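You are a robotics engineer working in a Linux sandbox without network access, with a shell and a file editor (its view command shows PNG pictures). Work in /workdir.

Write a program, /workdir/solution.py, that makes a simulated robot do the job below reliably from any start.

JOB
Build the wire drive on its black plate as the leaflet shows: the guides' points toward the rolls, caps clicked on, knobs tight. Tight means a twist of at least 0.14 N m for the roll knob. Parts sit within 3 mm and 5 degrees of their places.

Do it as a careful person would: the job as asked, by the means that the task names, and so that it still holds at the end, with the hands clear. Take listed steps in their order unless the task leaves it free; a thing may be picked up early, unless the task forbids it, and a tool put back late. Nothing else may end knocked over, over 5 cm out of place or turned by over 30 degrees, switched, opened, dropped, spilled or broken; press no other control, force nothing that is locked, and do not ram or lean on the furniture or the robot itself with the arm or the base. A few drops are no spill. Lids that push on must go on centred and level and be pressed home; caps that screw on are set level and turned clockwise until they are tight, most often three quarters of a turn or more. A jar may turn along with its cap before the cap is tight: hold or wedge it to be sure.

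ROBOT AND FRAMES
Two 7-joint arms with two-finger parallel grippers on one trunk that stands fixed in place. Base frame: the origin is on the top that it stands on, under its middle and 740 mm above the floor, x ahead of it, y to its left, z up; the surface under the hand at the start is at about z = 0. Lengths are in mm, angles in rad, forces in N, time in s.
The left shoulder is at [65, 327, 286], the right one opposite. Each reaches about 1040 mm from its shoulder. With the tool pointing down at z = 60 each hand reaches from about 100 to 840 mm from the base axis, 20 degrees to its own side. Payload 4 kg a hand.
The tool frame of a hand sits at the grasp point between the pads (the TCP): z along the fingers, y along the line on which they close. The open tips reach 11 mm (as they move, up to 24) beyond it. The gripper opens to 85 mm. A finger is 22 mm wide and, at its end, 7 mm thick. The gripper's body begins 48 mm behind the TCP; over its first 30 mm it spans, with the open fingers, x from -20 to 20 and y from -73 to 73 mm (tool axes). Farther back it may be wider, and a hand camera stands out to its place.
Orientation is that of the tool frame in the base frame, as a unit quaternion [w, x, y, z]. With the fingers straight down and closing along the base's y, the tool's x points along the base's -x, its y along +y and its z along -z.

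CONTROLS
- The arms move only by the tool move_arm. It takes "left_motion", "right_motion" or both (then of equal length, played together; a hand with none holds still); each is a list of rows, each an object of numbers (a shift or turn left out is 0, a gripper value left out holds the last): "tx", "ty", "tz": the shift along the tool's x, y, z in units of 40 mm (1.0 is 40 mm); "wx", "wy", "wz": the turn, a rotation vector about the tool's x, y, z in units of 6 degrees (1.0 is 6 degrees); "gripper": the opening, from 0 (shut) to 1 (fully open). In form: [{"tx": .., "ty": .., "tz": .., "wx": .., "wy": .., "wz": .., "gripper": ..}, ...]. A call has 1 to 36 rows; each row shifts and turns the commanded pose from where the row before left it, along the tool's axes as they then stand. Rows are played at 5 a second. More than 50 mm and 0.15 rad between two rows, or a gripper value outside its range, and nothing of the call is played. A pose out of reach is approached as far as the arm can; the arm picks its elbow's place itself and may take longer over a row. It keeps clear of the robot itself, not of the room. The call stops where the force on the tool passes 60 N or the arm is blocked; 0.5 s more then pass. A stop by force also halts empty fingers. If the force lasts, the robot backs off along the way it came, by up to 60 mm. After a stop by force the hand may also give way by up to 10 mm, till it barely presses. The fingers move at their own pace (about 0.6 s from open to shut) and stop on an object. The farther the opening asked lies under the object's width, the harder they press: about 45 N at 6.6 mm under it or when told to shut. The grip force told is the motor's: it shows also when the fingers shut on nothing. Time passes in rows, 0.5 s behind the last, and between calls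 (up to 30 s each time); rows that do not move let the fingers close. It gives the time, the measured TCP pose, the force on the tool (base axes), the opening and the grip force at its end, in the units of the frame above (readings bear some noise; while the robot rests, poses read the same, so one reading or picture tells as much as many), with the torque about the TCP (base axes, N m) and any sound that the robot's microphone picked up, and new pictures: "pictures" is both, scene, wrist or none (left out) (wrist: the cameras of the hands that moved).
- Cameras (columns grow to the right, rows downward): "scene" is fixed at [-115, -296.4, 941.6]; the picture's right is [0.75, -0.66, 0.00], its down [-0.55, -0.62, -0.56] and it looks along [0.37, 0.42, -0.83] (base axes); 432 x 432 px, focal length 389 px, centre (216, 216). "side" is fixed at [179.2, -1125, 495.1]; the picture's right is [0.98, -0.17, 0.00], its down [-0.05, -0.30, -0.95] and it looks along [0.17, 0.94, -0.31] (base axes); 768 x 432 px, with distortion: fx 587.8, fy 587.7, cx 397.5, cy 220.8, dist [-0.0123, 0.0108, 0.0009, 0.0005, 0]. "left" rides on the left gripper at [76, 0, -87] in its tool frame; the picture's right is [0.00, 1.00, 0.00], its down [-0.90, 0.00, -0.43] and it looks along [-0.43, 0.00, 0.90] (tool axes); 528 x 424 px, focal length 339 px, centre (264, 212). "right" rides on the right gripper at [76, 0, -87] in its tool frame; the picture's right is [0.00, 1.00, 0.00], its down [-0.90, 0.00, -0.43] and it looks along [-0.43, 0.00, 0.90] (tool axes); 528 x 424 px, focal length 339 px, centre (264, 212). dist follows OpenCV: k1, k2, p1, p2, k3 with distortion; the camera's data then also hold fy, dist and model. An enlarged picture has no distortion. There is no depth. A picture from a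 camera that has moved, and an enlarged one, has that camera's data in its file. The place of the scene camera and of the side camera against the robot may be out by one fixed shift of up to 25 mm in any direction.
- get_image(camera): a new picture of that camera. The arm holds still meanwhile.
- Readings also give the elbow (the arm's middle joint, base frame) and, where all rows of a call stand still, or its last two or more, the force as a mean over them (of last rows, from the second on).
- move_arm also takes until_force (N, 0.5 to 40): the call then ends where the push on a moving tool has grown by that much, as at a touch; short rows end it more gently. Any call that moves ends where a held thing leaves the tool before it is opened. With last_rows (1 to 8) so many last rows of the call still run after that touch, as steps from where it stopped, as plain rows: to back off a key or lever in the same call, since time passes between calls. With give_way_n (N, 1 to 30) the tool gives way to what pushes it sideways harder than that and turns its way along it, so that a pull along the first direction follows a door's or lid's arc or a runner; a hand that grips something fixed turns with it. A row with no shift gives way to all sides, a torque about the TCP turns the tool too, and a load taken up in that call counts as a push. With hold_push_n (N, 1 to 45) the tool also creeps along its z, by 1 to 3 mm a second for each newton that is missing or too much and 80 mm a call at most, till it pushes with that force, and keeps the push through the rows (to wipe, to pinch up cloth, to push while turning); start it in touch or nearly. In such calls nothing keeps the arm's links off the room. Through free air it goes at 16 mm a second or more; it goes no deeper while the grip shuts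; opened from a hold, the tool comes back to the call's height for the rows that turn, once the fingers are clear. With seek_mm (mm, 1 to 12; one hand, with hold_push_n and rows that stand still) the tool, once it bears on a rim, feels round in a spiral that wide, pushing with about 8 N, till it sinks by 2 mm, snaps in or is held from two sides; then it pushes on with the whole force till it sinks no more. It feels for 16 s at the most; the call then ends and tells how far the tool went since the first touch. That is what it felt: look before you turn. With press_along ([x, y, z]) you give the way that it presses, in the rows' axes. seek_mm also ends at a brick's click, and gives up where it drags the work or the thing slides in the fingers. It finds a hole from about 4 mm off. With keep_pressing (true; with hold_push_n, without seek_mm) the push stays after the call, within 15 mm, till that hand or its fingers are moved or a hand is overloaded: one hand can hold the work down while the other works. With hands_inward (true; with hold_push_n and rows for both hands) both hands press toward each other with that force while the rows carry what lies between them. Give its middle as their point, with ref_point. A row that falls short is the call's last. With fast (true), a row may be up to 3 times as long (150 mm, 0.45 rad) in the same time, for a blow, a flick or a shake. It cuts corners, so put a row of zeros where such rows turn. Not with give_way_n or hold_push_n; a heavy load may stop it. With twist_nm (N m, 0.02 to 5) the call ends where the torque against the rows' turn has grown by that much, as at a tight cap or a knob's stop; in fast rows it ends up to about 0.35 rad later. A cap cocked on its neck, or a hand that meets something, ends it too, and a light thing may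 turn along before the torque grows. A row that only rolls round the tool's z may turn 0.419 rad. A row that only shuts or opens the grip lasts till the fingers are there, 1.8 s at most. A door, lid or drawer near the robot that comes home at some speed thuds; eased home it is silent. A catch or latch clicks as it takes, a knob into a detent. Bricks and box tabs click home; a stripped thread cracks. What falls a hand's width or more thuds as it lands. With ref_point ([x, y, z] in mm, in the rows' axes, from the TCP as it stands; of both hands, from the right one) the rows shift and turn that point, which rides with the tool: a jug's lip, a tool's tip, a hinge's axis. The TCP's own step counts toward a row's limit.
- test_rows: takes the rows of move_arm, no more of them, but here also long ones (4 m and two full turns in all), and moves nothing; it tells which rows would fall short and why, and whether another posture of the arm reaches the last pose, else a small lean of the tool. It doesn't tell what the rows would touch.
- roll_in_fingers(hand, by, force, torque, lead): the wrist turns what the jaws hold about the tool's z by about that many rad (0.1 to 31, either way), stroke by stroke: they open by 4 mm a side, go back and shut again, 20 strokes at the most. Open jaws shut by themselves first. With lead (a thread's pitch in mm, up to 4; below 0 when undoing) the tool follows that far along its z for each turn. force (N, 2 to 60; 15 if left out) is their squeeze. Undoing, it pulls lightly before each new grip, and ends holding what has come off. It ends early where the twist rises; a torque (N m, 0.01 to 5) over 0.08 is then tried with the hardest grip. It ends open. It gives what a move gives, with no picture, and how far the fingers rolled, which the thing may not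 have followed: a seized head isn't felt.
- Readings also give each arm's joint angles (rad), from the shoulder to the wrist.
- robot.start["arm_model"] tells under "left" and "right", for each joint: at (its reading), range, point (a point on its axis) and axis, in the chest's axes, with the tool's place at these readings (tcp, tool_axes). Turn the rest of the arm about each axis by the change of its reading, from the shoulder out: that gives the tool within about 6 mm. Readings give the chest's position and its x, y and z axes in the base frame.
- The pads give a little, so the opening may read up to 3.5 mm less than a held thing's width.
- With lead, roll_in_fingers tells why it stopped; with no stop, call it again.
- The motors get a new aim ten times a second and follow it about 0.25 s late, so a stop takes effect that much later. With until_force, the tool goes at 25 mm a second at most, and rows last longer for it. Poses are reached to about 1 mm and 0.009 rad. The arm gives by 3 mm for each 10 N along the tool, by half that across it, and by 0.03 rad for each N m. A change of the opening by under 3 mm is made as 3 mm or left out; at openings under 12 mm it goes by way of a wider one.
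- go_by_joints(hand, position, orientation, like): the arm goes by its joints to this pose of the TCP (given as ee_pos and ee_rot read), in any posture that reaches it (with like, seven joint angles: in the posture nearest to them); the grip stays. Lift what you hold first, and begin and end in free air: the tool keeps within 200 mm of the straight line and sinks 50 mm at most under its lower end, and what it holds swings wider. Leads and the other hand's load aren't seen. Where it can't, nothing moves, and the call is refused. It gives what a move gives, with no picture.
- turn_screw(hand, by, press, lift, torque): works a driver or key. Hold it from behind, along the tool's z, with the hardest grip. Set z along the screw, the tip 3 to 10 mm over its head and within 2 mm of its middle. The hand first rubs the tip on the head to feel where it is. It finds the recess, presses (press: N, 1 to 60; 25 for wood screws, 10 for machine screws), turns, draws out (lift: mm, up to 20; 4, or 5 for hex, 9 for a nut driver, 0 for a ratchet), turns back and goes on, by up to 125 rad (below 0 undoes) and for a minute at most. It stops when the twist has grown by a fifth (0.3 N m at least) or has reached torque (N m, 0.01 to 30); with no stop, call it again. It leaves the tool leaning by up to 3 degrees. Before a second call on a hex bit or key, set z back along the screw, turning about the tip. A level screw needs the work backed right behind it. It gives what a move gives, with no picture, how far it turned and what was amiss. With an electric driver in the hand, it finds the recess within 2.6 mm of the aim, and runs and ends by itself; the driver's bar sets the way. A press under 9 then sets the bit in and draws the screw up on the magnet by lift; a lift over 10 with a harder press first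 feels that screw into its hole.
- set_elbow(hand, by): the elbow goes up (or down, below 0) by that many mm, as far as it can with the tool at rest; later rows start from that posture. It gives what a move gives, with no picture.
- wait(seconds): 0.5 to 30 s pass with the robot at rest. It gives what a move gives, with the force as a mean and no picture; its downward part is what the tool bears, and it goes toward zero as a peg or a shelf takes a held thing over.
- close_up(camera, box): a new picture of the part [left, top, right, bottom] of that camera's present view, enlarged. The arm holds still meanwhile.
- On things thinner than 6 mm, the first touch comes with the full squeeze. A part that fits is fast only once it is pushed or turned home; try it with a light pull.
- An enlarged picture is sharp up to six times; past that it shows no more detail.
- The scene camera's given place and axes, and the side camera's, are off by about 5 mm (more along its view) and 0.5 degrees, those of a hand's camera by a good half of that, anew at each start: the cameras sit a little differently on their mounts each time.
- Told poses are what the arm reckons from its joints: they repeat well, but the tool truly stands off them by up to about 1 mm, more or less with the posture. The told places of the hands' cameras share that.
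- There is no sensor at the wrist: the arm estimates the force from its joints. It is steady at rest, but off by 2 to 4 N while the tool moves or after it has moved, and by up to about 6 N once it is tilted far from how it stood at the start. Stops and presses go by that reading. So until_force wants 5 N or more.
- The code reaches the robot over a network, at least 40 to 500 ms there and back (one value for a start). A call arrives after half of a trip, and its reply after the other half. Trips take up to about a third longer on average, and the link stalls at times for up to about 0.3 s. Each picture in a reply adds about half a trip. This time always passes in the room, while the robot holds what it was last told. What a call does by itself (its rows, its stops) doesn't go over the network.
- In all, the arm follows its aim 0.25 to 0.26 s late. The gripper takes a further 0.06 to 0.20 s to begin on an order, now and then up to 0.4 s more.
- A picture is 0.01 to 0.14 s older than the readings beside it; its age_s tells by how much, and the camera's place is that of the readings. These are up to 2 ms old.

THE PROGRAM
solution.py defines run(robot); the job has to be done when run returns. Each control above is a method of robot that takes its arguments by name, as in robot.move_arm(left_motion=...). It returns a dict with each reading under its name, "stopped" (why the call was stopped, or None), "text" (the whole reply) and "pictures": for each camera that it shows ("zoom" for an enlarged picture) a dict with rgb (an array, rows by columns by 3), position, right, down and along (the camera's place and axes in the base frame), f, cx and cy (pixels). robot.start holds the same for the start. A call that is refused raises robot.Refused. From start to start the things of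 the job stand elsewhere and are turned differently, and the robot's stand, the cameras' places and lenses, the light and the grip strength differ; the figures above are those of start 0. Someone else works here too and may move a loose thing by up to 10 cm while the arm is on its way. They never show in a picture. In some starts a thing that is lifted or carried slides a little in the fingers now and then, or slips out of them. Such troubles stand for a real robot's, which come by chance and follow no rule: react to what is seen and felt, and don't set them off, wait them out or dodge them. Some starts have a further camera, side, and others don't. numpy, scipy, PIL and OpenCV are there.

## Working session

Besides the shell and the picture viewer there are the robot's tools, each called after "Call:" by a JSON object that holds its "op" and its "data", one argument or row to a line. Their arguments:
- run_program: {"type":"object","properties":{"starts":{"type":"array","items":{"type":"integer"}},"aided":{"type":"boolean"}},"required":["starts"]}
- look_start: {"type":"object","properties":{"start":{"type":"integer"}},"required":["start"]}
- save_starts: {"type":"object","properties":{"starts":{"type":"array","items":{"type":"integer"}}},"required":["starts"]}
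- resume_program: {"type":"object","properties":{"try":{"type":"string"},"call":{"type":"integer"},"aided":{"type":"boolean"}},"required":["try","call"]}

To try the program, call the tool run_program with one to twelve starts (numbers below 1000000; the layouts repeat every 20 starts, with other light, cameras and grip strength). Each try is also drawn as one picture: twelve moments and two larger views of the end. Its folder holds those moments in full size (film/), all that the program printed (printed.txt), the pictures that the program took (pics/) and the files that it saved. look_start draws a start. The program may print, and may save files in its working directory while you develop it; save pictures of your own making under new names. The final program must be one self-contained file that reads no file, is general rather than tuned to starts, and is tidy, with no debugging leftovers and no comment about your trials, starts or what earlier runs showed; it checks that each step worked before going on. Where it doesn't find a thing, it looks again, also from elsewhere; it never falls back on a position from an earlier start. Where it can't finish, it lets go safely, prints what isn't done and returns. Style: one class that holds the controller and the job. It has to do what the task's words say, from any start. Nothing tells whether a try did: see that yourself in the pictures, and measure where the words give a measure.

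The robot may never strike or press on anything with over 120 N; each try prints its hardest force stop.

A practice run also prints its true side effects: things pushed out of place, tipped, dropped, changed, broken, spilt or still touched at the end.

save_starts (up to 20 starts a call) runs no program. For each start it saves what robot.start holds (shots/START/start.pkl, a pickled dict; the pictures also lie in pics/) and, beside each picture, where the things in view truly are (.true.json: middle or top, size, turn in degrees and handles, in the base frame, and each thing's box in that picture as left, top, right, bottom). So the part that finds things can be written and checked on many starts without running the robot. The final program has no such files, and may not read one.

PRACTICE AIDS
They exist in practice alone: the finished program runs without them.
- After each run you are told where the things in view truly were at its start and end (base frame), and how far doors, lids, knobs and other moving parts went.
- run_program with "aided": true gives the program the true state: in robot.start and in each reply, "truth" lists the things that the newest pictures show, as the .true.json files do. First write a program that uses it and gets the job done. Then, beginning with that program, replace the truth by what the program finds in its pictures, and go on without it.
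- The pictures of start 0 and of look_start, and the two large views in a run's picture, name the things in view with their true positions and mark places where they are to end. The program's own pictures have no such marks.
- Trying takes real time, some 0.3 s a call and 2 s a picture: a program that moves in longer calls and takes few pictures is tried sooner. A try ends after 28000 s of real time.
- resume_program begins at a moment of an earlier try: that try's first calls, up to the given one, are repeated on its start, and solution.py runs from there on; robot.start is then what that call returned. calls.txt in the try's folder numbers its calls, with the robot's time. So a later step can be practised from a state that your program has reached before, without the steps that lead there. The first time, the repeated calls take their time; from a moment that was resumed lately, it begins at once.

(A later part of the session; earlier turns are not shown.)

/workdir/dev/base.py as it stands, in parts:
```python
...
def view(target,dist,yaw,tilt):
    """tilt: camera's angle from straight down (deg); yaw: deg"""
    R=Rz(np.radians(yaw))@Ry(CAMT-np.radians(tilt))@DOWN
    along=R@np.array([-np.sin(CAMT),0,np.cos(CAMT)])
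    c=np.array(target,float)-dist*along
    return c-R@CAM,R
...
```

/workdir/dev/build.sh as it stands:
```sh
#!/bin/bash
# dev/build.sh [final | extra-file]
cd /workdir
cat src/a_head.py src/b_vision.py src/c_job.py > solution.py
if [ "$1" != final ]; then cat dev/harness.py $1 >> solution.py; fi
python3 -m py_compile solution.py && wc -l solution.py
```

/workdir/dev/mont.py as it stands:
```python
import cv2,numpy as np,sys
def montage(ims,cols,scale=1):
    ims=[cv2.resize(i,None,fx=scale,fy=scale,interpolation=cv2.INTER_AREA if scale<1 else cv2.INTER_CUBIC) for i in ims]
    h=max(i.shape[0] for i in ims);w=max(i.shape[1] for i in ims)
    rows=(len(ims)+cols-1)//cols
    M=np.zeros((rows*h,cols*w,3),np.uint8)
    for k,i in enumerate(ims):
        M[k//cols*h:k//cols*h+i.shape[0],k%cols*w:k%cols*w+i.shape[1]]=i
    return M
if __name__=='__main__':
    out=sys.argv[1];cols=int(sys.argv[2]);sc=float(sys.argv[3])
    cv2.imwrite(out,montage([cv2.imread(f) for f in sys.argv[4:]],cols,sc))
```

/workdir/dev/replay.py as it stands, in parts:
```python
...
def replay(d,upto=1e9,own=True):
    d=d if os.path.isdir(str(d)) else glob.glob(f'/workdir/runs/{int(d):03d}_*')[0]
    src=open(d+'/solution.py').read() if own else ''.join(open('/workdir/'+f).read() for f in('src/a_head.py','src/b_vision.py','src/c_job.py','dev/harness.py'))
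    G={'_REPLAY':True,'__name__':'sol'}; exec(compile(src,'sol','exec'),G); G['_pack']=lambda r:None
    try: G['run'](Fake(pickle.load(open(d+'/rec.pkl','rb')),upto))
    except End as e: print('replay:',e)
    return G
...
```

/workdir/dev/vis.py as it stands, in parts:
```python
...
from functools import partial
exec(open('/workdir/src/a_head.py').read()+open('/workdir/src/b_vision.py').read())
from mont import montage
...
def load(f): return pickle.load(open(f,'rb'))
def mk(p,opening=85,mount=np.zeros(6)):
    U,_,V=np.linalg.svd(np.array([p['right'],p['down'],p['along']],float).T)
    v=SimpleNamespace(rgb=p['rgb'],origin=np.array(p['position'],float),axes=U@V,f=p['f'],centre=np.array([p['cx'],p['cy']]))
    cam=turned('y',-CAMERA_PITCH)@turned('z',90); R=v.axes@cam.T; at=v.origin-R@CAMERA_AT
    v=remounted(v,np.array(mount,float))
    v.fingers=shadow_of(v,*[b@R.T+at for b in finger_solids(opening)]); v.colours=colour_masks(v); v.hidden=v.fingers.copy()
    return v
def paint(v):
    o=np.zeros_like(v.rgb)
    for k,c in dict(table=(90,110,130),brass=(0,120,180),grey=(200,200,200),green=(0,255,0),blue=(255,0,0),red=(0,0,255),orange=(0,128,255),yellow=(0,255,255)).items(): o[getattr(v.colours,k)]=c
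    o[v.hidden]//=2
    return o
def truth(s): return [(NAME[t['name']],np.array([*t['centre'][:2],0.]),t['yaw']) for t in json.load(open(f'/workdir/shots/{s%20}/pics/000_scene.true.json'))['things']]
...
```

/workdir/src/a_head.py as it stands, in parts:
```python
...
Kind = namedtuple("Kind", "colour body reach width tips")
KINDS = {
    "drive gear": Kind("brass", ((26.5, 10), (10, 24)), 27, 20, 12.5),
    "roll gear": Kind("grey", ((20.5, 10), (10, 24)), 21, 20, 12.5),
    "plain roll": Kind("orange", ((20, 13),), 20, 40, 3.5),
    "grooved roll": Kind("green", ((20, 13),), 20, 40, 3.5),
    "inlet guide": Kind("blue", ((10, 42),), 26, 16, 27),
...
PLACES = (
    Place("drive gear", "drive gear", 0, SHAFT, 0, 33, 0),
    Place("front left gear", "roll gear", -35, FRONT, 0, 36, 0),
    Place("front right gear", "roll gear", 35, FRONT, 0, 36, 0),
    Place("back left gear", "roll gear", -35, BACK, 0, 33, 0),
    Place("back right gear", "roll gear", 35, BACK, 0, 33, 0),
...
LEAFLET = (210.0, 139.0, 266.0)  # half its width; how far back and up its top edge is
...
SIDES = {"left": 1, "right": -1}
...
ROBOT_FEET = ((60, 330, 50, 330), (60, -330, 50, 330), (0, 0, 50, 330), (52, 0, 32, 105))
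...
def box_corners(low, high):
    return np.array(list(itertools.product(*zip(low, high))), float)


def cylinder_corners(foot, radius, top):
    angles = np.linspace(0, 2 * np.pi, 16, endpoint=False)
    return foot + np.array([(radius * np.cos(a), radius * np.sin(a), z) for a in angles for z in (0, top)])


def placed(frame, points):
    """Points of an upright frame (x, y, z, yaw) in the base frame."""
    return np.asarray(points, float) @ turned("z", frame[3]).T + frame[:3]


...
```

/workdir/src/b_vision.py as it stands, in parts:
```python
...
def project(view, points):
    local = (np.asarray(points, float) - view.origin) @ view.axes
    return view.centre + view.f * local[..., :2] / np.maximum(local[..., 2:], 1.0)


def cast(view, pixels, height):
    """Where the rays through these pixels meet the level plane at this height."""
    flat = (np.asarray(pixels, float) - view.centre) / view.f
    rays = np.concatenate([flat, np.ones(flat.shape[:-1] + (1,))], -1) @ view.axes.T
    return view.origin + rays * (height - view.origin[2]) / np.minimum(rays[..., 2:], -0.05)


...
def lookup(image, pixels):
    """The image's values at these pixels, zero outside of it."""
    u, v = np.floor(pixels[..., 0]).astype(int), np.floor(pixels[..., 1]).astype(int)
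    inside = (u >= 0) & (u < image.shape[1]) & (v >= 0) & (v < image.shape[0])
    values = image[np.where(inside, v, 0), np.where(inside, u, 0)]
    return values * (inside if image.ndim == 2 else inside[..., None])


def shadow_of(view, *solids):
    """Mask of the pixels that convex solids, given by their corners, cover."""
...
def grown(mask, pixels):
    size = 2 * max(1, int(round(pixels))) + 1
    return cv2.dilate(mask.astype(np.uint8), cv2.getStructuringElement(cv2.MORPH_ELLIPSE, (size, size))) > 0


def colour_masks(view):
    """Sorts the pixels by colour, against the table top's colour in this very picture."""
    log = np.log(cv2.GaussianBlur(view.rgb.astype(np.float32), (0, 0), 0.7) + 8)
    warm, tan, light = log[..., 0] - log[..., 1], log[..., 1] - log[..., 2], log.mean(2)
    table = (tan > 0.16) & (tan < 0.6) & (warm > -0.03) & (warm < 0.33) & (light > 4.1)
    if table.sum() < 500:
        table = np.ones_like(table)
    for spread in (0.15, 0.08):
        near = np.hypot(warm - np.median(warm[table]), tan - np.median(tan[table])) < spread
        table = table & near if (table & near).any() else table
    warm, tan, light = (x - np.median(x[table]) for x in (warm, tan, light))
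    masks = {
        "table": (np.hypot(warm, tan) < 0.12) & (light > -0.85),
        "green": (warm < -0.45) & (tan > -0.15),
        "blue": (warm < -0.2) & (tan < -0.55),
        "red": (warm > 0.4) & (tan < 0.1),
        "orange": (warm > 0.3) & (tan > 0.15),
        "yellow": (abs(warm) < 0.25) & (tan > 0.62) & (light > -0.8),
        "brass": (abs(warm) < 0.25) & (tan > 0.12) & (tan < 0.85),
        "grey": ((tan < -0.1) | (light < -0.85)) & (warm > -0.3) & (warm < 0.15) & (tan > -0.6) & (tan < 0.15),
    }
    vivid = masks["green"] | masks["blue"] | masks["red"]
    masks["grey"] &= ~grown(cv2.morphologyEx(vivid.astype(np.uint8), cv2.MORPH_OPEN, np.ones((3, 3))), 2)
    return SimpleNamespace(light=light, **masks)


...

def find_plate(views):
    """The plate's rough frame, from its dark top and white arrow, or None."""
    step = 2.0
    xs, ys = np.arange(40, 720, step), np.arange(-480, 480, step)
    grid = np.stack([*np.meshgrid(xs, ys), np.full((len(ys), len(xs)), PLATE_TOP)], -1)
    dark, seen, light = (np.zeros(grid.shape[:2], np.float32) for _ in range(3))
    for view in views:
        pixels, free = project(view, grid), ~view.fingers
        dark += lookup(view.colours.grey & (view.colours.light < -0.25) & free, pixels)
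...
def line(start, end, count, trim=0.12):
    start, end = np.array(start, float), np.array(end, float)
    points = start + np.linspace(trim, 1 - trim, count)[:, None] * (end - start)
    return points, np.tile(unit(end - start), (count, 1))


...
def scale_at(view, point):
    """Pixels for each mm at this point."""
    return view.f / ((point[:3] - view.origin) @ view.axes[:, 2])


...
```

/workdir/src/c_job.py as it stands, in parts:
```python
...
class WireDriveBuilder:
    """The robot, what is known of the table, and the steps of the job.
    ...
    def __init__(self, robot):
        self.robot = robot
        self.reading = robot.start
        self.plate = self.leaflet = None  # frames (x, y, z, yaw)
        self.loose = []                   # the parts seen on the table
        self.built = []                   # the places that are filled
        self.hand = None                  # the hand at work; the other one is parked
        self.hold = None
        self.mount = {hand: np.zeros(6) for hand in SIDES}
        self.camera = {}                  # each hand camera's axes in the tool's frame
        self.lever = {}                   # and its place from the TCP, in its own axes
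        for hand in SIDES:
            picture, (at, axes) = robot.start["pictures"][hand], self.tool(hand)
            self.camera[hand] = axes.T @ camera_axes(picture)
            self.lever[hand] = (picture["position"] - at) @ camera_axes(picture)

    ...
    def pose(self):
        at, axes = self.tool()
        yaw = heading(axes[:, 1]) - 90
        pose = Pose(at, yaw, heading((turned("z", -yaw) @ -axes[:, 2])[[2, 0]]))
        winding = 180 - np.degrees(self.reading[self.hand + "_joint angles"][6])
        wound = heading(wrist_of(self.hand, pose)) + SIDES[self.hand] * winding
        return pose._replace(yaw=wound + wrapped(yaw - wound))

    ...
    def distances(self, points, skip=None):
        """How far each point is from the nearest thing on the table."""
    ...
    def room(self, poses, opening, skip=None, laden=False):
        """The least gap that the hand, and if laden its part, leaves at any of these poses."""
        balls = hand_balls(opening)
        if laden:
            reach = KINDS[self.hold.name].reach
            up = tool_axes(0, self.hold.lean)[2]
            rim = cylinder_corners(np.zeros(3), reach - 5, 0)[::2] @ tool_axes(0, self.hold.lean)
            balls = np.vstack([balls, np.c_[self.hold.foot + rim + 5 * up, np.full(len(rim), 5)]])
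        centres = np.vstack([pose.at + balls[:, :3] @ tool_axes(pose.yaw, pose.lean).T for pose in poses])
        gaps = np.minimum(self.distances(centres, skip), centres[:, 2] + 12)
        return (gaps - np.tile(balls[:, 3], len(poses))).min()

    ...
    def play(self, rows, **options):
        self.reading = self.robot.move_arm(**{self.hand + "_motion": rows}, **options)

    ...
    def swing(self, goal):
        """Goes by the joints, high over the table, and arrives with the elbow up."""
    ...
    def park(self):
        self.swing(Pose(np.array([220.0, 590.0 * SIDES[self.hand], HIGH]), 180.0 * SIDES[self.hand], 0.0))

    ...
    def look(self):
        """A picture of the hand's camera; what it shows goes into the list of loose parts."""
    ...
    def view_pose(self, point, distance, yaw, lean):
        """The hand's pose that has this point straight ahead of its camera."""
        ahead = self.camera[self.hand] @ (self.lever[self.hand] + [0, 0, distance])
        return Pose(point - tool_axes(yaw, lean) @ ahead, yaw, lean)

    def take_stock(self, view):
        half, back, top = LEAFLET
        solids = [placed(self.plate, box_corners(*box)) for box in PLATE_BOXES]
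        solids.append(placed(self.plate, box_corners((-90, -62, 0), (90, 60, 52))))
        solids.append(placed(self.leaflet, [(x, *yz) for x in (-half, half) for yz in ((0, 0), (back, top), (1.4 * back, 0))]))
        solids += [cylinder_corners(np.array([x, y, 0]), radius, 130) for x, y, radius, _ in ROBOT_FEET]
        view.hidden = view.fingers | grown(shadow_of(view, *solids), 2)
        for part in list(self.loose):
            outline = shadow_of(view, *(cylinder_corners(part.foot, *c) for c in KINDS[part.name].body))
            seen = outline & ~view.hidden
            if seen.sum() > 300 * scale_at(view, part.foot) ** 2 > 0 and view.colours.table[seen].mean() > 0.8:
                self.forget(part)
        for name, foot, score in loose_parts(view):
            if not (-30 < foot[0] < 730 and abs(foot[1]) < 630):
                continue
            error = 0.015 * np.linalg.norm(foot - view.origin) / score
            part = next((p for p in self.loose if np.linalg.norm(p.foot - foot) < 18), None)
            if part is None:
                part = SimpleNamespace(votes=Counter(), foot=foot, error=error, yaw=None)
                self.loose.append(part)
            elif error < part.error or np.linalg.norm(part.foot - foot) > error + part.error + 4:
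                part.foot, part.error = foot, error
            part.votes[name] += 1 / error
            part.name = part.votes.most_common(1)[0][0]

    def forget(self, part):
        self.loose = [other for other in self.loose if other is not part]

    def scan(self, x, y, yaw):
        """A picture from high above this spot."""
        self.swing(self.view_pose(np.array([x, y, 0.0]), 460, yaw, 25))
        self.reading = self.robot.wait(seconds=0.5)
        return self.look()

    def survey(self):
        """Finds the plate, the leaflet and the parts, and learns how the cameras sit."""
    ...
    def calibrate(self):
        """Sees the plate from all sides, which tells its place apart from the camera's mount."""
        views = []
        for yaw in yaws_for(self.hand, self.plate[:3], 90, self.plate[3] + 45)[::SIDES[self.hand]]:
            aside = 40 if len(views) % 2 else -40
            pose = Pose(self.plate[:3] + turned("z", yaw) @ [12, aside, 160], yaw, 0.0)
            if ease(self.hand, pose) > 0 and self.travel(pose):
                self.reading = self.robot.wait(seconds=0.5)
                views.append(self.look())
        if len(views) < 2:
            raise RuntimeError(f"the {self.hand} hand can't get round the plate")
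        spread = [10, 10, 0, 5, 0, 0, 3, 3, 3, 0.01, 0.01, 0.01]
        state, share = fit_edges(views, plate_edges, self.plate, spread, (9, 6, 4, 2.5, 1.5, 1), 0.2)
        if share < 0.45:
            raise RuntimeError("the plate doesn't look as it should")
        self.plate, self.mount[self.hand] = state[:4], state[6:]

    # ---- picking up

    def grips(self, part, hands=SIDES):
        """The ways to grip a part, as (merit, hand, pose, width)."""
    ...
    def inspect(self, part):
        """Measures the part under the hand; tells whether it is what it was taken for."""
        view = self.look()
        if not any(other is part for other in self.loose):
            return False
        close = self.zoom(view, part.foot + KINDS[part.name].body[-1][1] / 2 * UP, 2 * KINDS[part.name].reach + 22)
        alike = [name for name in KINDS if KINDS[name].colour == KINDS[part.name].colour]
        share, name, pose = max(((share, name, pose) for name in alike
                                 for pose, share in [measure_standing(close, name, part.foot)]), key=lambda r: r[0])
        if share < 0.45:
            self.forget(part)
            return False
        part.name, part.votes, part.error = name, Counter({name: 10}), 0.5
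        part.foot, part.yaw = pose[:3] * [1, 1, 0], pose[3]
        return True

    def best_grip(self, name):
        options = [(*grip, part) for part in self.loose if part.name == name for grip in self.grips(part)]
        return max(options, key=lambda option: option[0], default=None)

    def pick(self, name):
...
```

View /workdir/dev/m1.png

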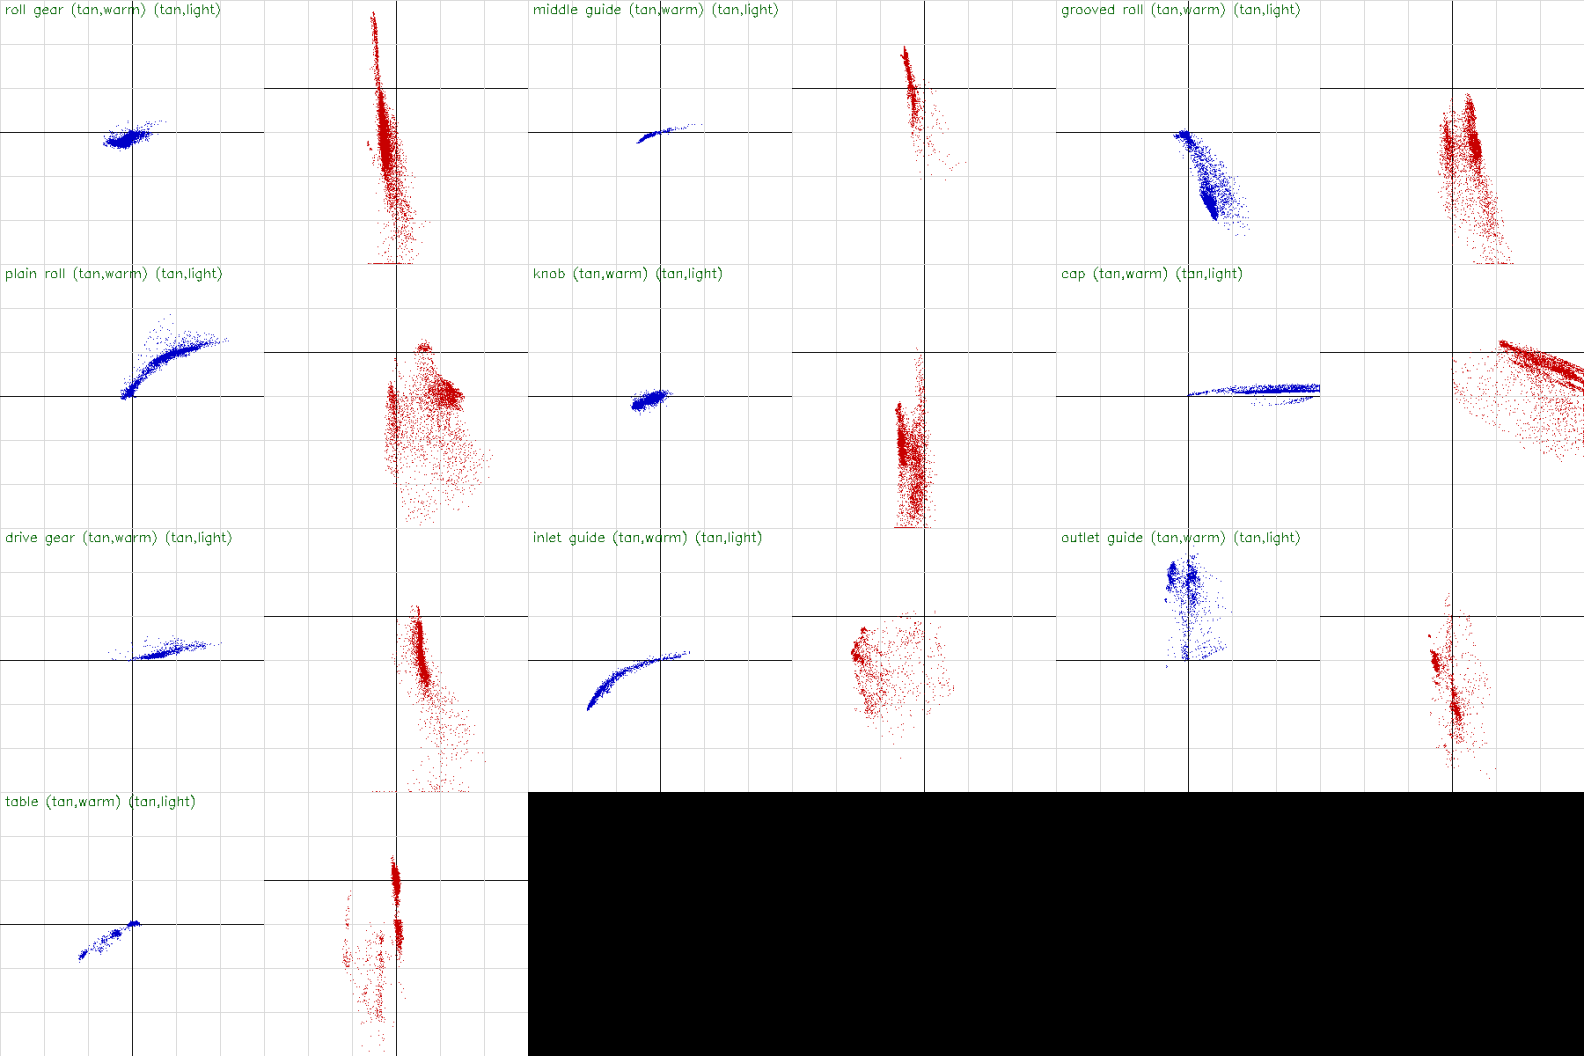

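```bash
cd /workdir; python3 - <<'EOF'
s=open('src/b_vision.py').read()
a=s.index('    masks = {\n        "table"'); b=s.index('def find_plate')
s=s[:a]+'''    golden = (abs(warm) < 0.28) & (tan > 0.11)
    masks = {
        "table": (np.hypot(warm, tan) < 0.095) & (light > -0.9),
        "green": (warm < -0.35) & (tan > -0.15),
        "blue": (warm < -0.12) & (tan < -0.42),
        "red": (warm > 0.35) & (tan < 0.05 + 0.25 * warm),
        "orange": (warm > 0.28) & (tan > 0.05 + 0.25 * warm),
        "yellow": golden & (tan > 0.42 - 0.35 * light),
        "brass": golden & (tan < 0.42 - 0.35 * light),
    }
    vivid = masks["green"] | masks["blue"] | masks["red"]
    halo = grown(cv2.morphologyEx(vivid.astype(np.uint8), cv2.MORPH_OPEN, np.ones((3, 3))), 2)
    grey = ((tan < -0.075) | (light < -0.9)) & (abs(warm + 0.07) < 0.25) & (tan < 0.25) & ~halo
    slope = np.linalg.norm([cv2.Sobel(log, -1, *order) / 8 for order in ((1, 0), (0, 1))], axis=(0, 3))
    return SimpleNamespace(light=light, slope=slope, grey=grey, **masks)


def blobs(mask):
    """The mask's patches, with their holes filled."""
    solid = ndimage.binary_fill_holes(cv2.morphologyEx(mask.astype(np.uint8), cv2.MORPH_CLOSE, np.ones((3, 3))))
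    solid = cv2.morphologyEx(solid.astype(np.uint8), cv2.MORPH_OPEN, np.ones((3, 3)))
    count, labels, stats, _ = cv2.connectedComponentsWithStats(solid, connectivity=4)
    return [labels == label for label in range(1, count) if stats[label, cv2.CC_STAT_AREA] > 40]


def middle_of(mask):
    moments = cv2.moments(mask.astype(np.uint8), True)
    return np.array([moments["m10"], moments["m01"]]) / max(moments["m00"], 1) + 0.5


def outline_of(view, name, foot):
    return shadow_of(view, *(cylinder_corners(foot, *cylinder) for cylinder in KINDS[name].body))


def match_part(view, blob, name):
    """Where a part of this kind would stand to give this patch, and how well it would (0 to 1)."""
    colours, middle = view.colours, middle_of(blob)
    foot = cast(view, middle, 0.4 * KINDS[name].body[-1][1]) * [1, 1, 0]
    scale = scale_at(view, foot)
    if view.origin[2] < 0.75 * np.linalg.norm((foot - view.origin)[:2]) or not 90 < blob.sum() / scale ** 2 < 4500:
        return foot, 0.0
    for _ in range(3):
        outline = outline_of(view, name, foot)
        seen = outline & ~view.hidden
        if not (blob & seen).any():
            return foot, 0.0
        foot = foot + cast(view, middle, 0) - cast(view, middle_of(seen), 0)
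    rim = grown(outline, 9 * scale) & ~grown(outline, 3 * scale) & ~view.hidden
    border = grown(blob, 1) & grown(~blob, 1) & ~grown(view.hidden, 2)
    light = np.median(colours.light[blob & seen])
    shaded = {"knob": light < -0.6, "roll gear": light > -1.3, "middle guide": light > -0.5}.get(name, True)
    if not (shaded and rim.any() and border.any()) or np.percentile(colours.slope[border], 35) < 0.035:
        return foot, 0.0
    overlap = (blob & seen).sum() / (blob | seen).sum()
    around = (colours.table | colours.brass & ("guide" in name))[rim].mean()
    return foot, overlap * min(1.0, around / 0.7) * (seen.sum() / outline.sum()) ** 0.5


def loose_parts(view):
    """The parts that stand on the table in a view: (kind, foot, score) for each."""
    found, best = [], []
    for colour in sorted({kind.colour for kind in KINDS.values()}):
        for blob in blobs(getattr(view.colours, colour) & ~view.hidden):
            found += [(name, *match_part(view, blob, name)) for name in KINDS if KINDS[name].colour == colour]
    for name, foot, score in sorted(found, key=lambda candidate: -candidate[2]):
        if score > 0.55 and all(np.linalg.norm(foot - other[1]) > 28 for other in best):
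            best.append((name, foot, score))
    return best


'''+s[b:]
open('src/b_vision.py','w').write(s)
s=open('src/c_job.py').read()
s=s.replace("outline = shadow_of(view, *(cylinder_corners(part.foot, *c) for c in KINDS[part.name].body))\n            seen = outline & ~view.hidden","seen = outline_of(view, part.name, part.foot) & ~view.hidden")
s=s.replace("np.linalg.norm(p.foot - foot) < 18","np.linalg.norm(p.foot - foot) < 28")
s=s.replace("        solids.append(placed(self.plate, box_corners((-90, -62, 0), (90, 60, 52))))\n","        solids += [cylinder_corners(placed(self.plate, place[2:5]), KINDS[place.kind].reach, KINDS[place.kind].body[-1][1])\n                   for place in self.built]\n")
open('src/c_job.py','w').write(s)
s=open('src/a_head.py').read()
s=s.replace('Kind("brass", ((26.5, 10), (10, 24)), 27, 20, 12.5)','Kind("brass", ((26.5, 10), (11, 24)), 27, 21.8, 12.5)').replace('Kind("grey", ((20.5, 10), (10, 24)), 21, 20, 12.5)','Kind("grey", ((20.5, 10), (11, 24)), 21, 21.8, 12.5)')
open('src/a_head.py','w').write(s)
EOF
cat > dev/det.py <<'EOF'
exec(open('dev/vis.py').read()); exec(open('src/c_job.py').read())
ims=[];SC={}
def check(tag,v,T,b=None,skip=lambda n:False):
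    if b is not None: b.loose=[]; b.take_stock(v)
    else: v.hidden=grown(v.fingers,14)
    D=loose_parts(v); out=[]; im=paint(v)
    for n,f,sc in D:
        if not (-30 < f[0] < 730 and abs(f[1]) < 630): continue
        d,k=min((np.linalg.norm(f-x[1]),x[0]) for x in T)
        if (d>14 or k!=n) and not (n=='cap' and d>30): out.append(f'FP {n} {f[:2].round()} {sc:.2f} d{d:.0f} {k}'); cv2.circle(im,tuple(project(v,f).astype(int)),22,(0,0,255),1)
        else: SC.setdefault(n,[]).append(sc)
    for n,f,_ in T:
        u=project(v,f+[0,0,10])
        if skip(n): continue
        o=outline_of(v,n,f)
        if (u>22).all() and (u<[506,402]).all() and (o&v.hidden).sum()<.1*o.sum() and v.origin[2]>.9*np.linalg.norm((f-v.origin)[:2]) and not any(np.linalg.norm(f-x[1])<15 for x in D): out.append(f'miss {n} {u.round()}'); cv2.circle(im,tuple(u.astype(int)),22,(255,255,0),1)
    if out: print(tag,out); ims.extend([v.rgb[...,::-1],im])
def builder(r):
    b=WireDriveBuilder.__new__(WireDriveBuilder); b.plate,b.leaflet,b.loose,b.duds=r['plate'],r['leaflet'],[],[]; b.built=list(PLACES[:r['built']]); return b
def report():
    for n,x in SC.items(): print(n,len(x),np.percentile(x,[5,25,50]))
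    if ims: cv2.imwrite('dev/m1.png',montage(ims[:24],4,.75))
EOF
cat > /tmp/t4.py <<'EOF'
exec(open('dev/det.py').read())
t=time.time()
for r in load('data/views_011.pkl'):
    if r['n']>183 or not r['cal']: continue
    v=SimpleNamespace(**r['view']); v.colours=colour_masks(v)
    check(r['n'],v,truth(0),builder(r),lambda n:'gear' in n and r['n']>55)
print(time.time()-t)
for s in range(20):
    for h in SIDES: check((s,h),mk(load(f'shots/{s}/start.pkl')['pictures'][h]),truth(s))
for p in load('runs/009_start19/survey.pkl'): check(19,mk(p),truth(19))
report()
EOF
python3 /tmp/t4.py
```

```text
55 ['FP middle guide [155. 122.] 0.61 d17 roll gear']
120 ['FP knob [453. 127.] 0.63 d93 roll gear']
162 ['miss inlet guide [243. 352.]']
166 ['FP roll gear [  52. -189.] 0.63 d91 plain roll']
178 ['FP knob [152. 134.] 0.77 d4 roll gear', 'FP middle guide [  89. -470.] 0.70 d258 plain roll']
182 ['FP roll gear [ 50. 184.] 0.70 d113 roll gear']
9.449495553970337
(1, 'right') ['miss knob [382. 193.]']
(2, 'left') ['FP knob [372. 260.] 0.80 d12 roll gear']
(4, 'left') ['miss outlet guide [148. 160.]']
(7, 'right') ['miss outlet guide [482. 106.]']
(8, 'left') ['FP middle guide [331. 475.] 0.78 d12 roll gear', 'miss knob [127. 153.]']
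(8, 'right') ['miss roll gear [442. 176.]', 'miss knob [369. 200.]']
(10, 'left') ['miss roll gear [200. 115.]']
(10, 'right') ['miss roll gear [461. 110.]']
(11, 'left') ['miss roll gear [122. 188.]']
(11, 'right') ['miss roll gear [437. 177.]']
(12, 'right') ['miss roll gear [468. 173.]']
(18, 'left') ['FP knob [392. 353.] 0.79 d5 roll gear']
19 ['FP knob [343.  70.] 0.78 d8 roll gear']
19 ['FP middle guide [237. 240.] 0.71 d17 roll gear', 'miss inlet guide [467. 218.]']
19 ['FP knob [249.  74.] 0.78 d7 roll gear']
19 ['miss inlet guide [ 60. 204.]']
middle guide 22 [0.68 0.79 0.83]
roll gear 72 [0.78 0.85 0.88]
outlet guide 23 [0.67 0.76 0.8 ]
inlet guide 18 [0.57 0.64 0.71]
plain roll 40 [0.89 0.91 0.92]
grooved roll 47 [0.76 0.87 0.89]
cap 78 [0.72 0.81 0.84]
knob 49 [0.74 0.79 0.84]
drive gear 25 [0.72 0.93 0.95]
```

View /workdir/dev/m1.png

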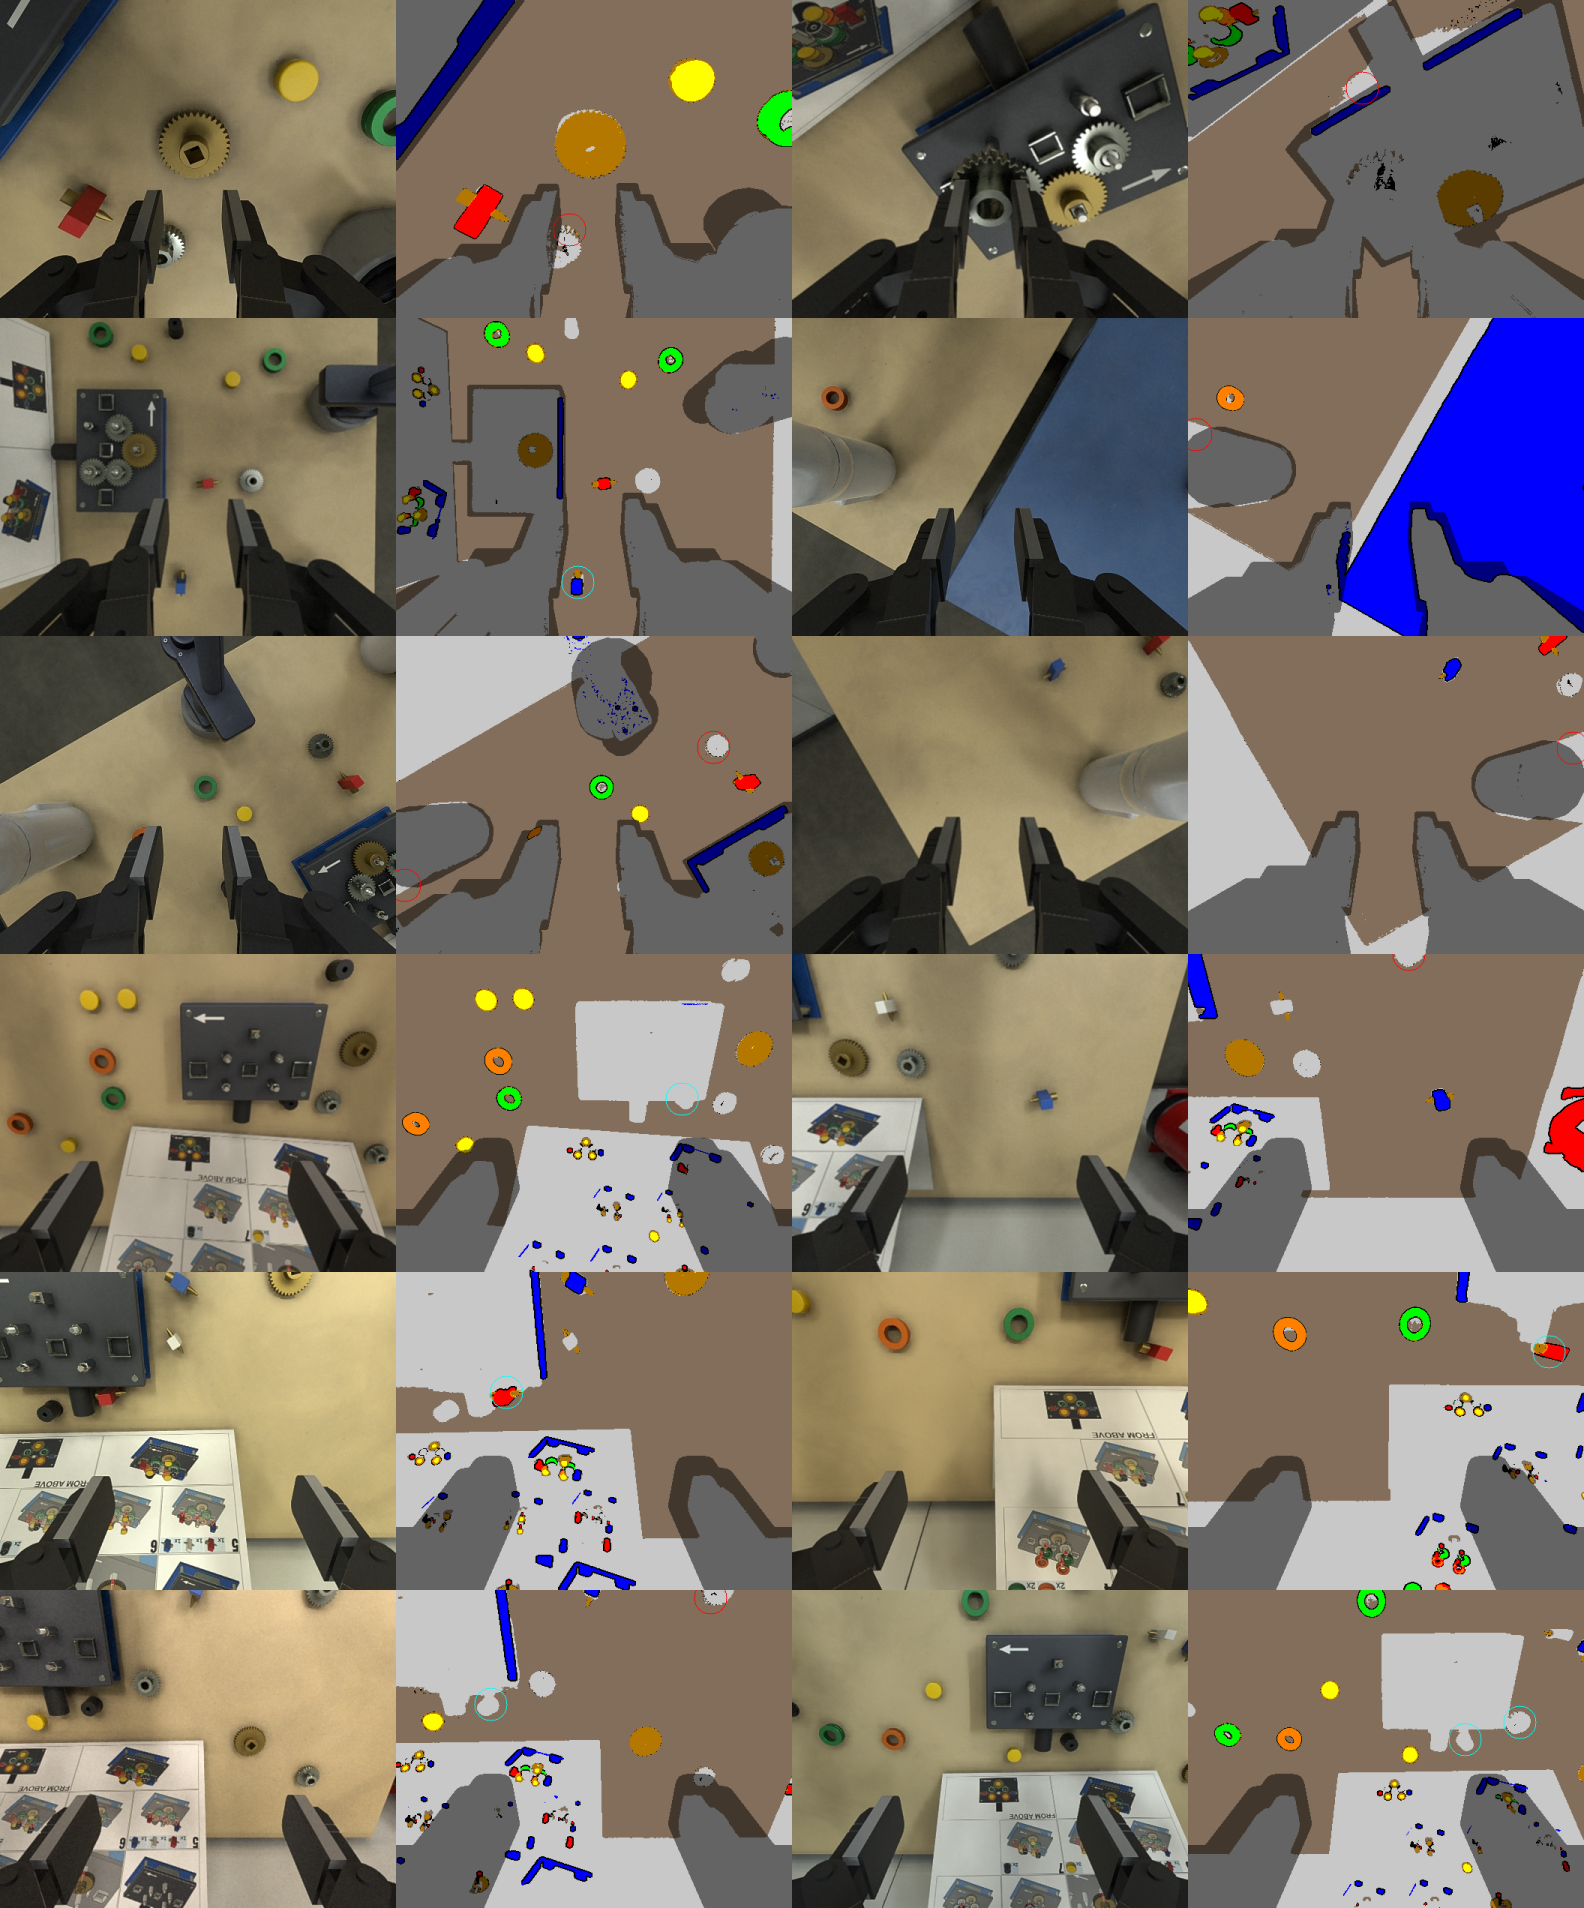

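```bash
cd /workdir; cat > /tmp/t6.py <<'EOF'
exec(open('dev/vis.py').read())
def top(vs,step=3.):
    xs,ys=np.arange(-150,950,step),np.arange(-900,900,step)
    g=np.stack([*np.meshgrid(ys[::-1],xs[::-1])][::-1]+[np.zeros((len(xs),len(ys)))],-1)
    acc=np.zeros(g.shape);n=np.zeros(g.shape[:2])
    for v in vs:
        p=project(v,g); ok=lookup(~v.fingers,p); acc+=lookup(v.rgb,p)*ok[...,None]; n+=ok
    im=(acc/np.maximum(n,1)[...,None]).astype(np.uint8)[...,::-1].copy()
    for y in(-700,-600,600,700): cv2.line(im,(int((900-y)/step),0),(int((900-y)/step),999),(0,0,255))
    for x in(0,700,800): cv2.line(im,(0,int((950-x)/step)),(999,int((950-x)/step)),(0,0,255))
    return im
V=[SimpleNamespace(**r['view']) for r in load('data/views_011.pkl') if 137<r['n']<183]
ims=[top(V),top([mk(p) for p in load('runs/009_start19/survey.pkl')])]
for s in range(0,20,2):
    P=load(f'shots/{s}/start.pkl')['pictures']; v=mk(P['scene']); v.fingers[:]=False
    ims.append(top([v]))
cv2.imwrite('dev/m1.png',montage(ims,3,.85))
A=np.array([t[1] for s in range(20) for t in truth(s)]); print(A.min(0),A.max(0),np.sort(A[:,1])[:8],np.sort(A[:,0])[-8:])
EOF
python3 /tmp/t6.py
```

```text
[  27. -539.    0.] [624. 545.   0.] [-539. -486. -473. -469. -459. -448. -432. -425.] [562. 571. 572. 577. 587. 609. 622. 624.]
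```

View /workdir/dev/m1.png

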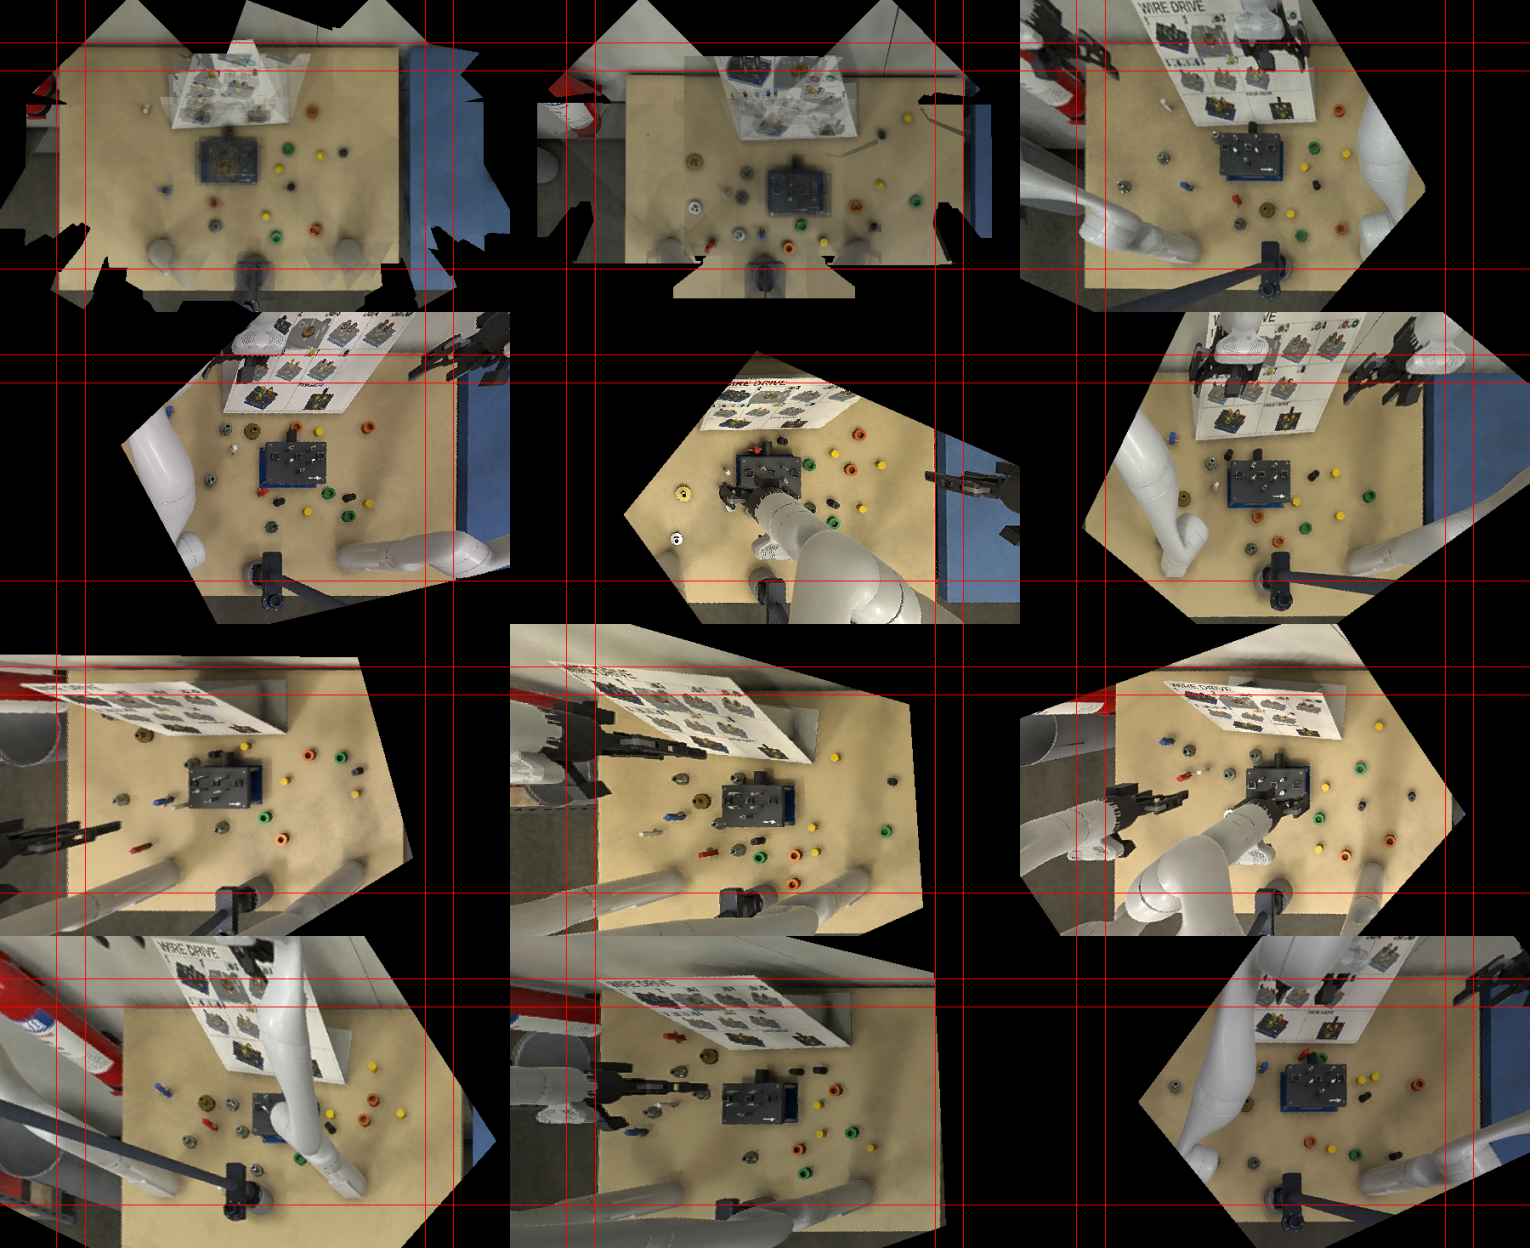

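```bash
cd /workdir; python3 - <<'EOF'
s=open('src/b_vision.py').read()
s=s.replace('''    border = grown(blob, 1) & grown(~blob, 1) & ~grown(view.hidden, 2)
''','''    whole_border = grown(blob, 1) & grown(~blob, 1)
    border = whole_border & ~grown(view.hidden, 2)
''')
s=s.replace("(seen.sum() / outline.sum()) ** 0.5","(border.sum() / whole_border.sum()) ** 0.5")
s=s.replace("if score > 0.55 and all","if score > 0.5 and all")
open('src/b_vision.py','w').write(s)
s=open('src/c_job.py').read()
s=s.replace('''        solids += [cylinder_corners(np.array([x, y, 0]), radius, 130) for x, y, radius, _ in ROBOT_FEET]
        view.hidden = view.fingers | grown(shadow_of(view, *solids), 2)
''','''        solids += [cylinder_corners(np.array([x, y, 0]), radius, min(top, view.origin[2] - 40))
                   for x, y, radius, top in ROBOT_FEET]
        view.hidden = view.fingers | grown(shadow_of(view, *solids), 2)
        view.hidden[[0, -1]] = view.hidden[:, [0, -1]] = True
''')
s=s.replace('''            if not (-30 < foot[0] < 730 and abs(foot[1]) < 630):
                continue
            error = 0.015 * np.linalg.norm(foot - view.origin) / score
''','''            misled = score < 0.75 and any(np.linalg.norm(foot - spot) < 25 for spot in self.duds)
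            if misled or not (-30 < foot[0] < 730 and abs(foot[1]) < 630):
                continue
            error = 0.012 * np.linalg.norm(foot - view.origin) / score ** 3
''')
s=s.replace('''        self.built = []  ''','''        self.duds = []                    # the spots where a closer look found no part
        self.built = []  ''')
s=s.replace('''        view = self.look()
        if not any(other is part for other in self.loose):
            return False
        close''','''        view = self.look()
        close''')
s=s.replace('''        if share < 0.45:
            self.forget(part)
            return False
        part.name, part.votes, part.error = name, Counter({name: 10}), 0.5
        part.foot, part.yaw = pose[:3] * [1, 1, 0], pose[3]
        return True''','''        self.loose = [other for other in self.loose if np.linalg.norm(other.foot - part.foot) > 28]
        if share < 0.62:
            self.duds.append(part.foot)
            return False
        part.name, part.votes, part.error = name, Counter({name: 10}), 0.5
        part.foot, part.yaw = pose[:3] * [1, 1, 0], pose[3]
        self.loose.append(part)
        return True''')
s=s.replace('''        options = [(*grip, part) for part in self.loose if part.name == name for grip in self.grips(part)]
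        return max(options, key=lambda option: option[0], default=None)
''','''        """The best grip on a part of this kind, or else on one that may have been mistaken for another."""
        named = [part for part in self.loose if part.name == name]
        alike = [part for part in self.loose if part.yaw is None and KINDS[part.name].colour == KINDS[name].colour]
        for parts in (named, alike):
            options = [(merit - part.error / 10, *grip, part) for part in parts for merit, *grip in self.grips(part)]
            if options:
                return max(options, key=lambda option: option[0])
        return None
''')
s=s.replace("gaps = np.minimum(self.distances(centres, skip), centres[:, 2] + 12)","behind_leaflet = self.leaflet[0] + 1.6 * LEAFLET[1] - centres[:, 0]\n        gaps = np.min([self.distances(centres, skip), centres[:, 2] + 12, behind_leaflet], axis=0)")
s=s.replace("590.0 * SIDES","540.0 * SIDES").replace("np.array([220.0, 540","np.array([250.0, 540")
s=s.replace("        self.swing(self.view_pose(np.array([x, y, 0.0]), 460, yaw, 25))\n        self.reading = self.robot.wait(seconds=0.5)\n","        self.swing(self.view_pose(np.array([x, y, 0.0]), 460, yaw, 25))\n        self.play([{\"gripper\": 1}] * 2)\n")
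open('src/c_job.py','w').write(s)
EOF
dev/build.sh; python3 /tmp/t4.py | head -8
```

```text
1218 solution.py
120 ['FP knob [453. 127.] 0.57 d93 roll gear', 'FP knob [451.  56.] 0.53 d163 roll gear']
178 ['FP knob [152. 134.] 0.77 d4 roll gear']
8.93720293045044
(1, 'right') ['miss knob [382. 193.]']
(2, 'left') ['FP knob [372. 260.] 0.80 d12 roll gear']
(4, 'left') ['miss outlet guide [148. 160.]']
(8, 'left') ['FP middle guide [331. 475.] 0.78 d12 roll gear', 'miss knob [127. 153.]']
(8, 'right') ['miss roll gear [442. 176.]', 'miss knob [369. 200.]']
```

Call:
{"op": "run_program", "data": {
  "starts": [0]
}}

```text
start 0: the program ran to its end; ended at 1075 s after 386 calls; force stops 0; side effects: none; picture: runs/012_start0/film.png
truly, at the start (base frame, mm): drive gear middle [203.0, 44.0, 12.0], turned 70.0 degrees; roll gear middle [382.0, 409.0, 12.0], turned -43.0 degrees; grooved feed roll middle [422.0, -119.0, 7.0], turned 32.0 degrees; roll gear middle [280.0, 545.0, 12.0], turned 132.0 degrees; grooved feed roll middle [114.0, -76.0, 7.0], turned -138.0 degrees; roll gear middle [153.0, 138.0, 12.0], turned 49.0 degrees; plain feed roll middle [552.0, -204.0, 7.0], turned 137.0 degrees; roll gear middle [456.0, 219.0, 12.0], turned 84.0 degrees; plain feed roll middle [139.0, -216.0, 7.0], turned 78.0 degrees; inlet wire guide middle [276.0, 319.0, 21.0], turned 89.0 degrees; middle wire guide middle [555.0, 386.0, 21.0], turned 71.0 degrees; outlet wire guide middle [229.0, 142.0, 21.0], turned -172.0 degrees; roll knob middle [290.0, -129.0, 14.0], turned -48.0 degrees; roll knob middle [410.0, -314.0, 14.0], turned 60.0 degrees; axle cap middle [353.0, -86.0, 8.0], turned -173.0 degrees; axle cap middle [189.0, -41.0, 8.0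], turned -24.0 degrees
truly, at the end (base frame, mm): drive gear middle [342.0, 90.0, 62.0], turned 90.0 degrees; roll gear middle [373.0, 55.0, 62.0], turned -14.0 degrees; grooved feed roll middle [374.0, 125.0, 67.0], turned 92.0 degrees; roll gear middle [414.0, 125.0, 62.0], turned 177.0 degrees; grooved feed roll middle [373.0, 54.0, 67.0], turned -63.0 degrees; roll gear middle [373.0, 125.0, 62.0], turned 93.0 degrees; plain feed roll middle [415.0, 55.0, 67.0], turned -178.0 degrees; roll gear middle [415.0, 55.0, 62.0], turned 69.0 degrees; plain feed roll middle [415.0, 125.0, 67.0], turned 123.0 degrees; inlet wire guide middle [394.0, 167.0, 71.0], turned 90.0 degrees; middle wire guide middle [394.0, 90.0, 71.0], turned 92.0 degrees; outlet wire guide middle [394.0, 13.0, 71.0], turned -90.0 degrees; roll knob middle [373.0, 55.0, 88.0], turned -44.0 degrees; roll knob middle [373.0, 125.0, 88.0], turned 64.0 degrees; axle cap middle [342.0, 90.0, 82.0], turned -173.0 degrees; axle cap middle [414.0, 125.0, 82.0], turned -24.0 degrees
calls 386 t 1074.4 cpu 24 troubles []
```

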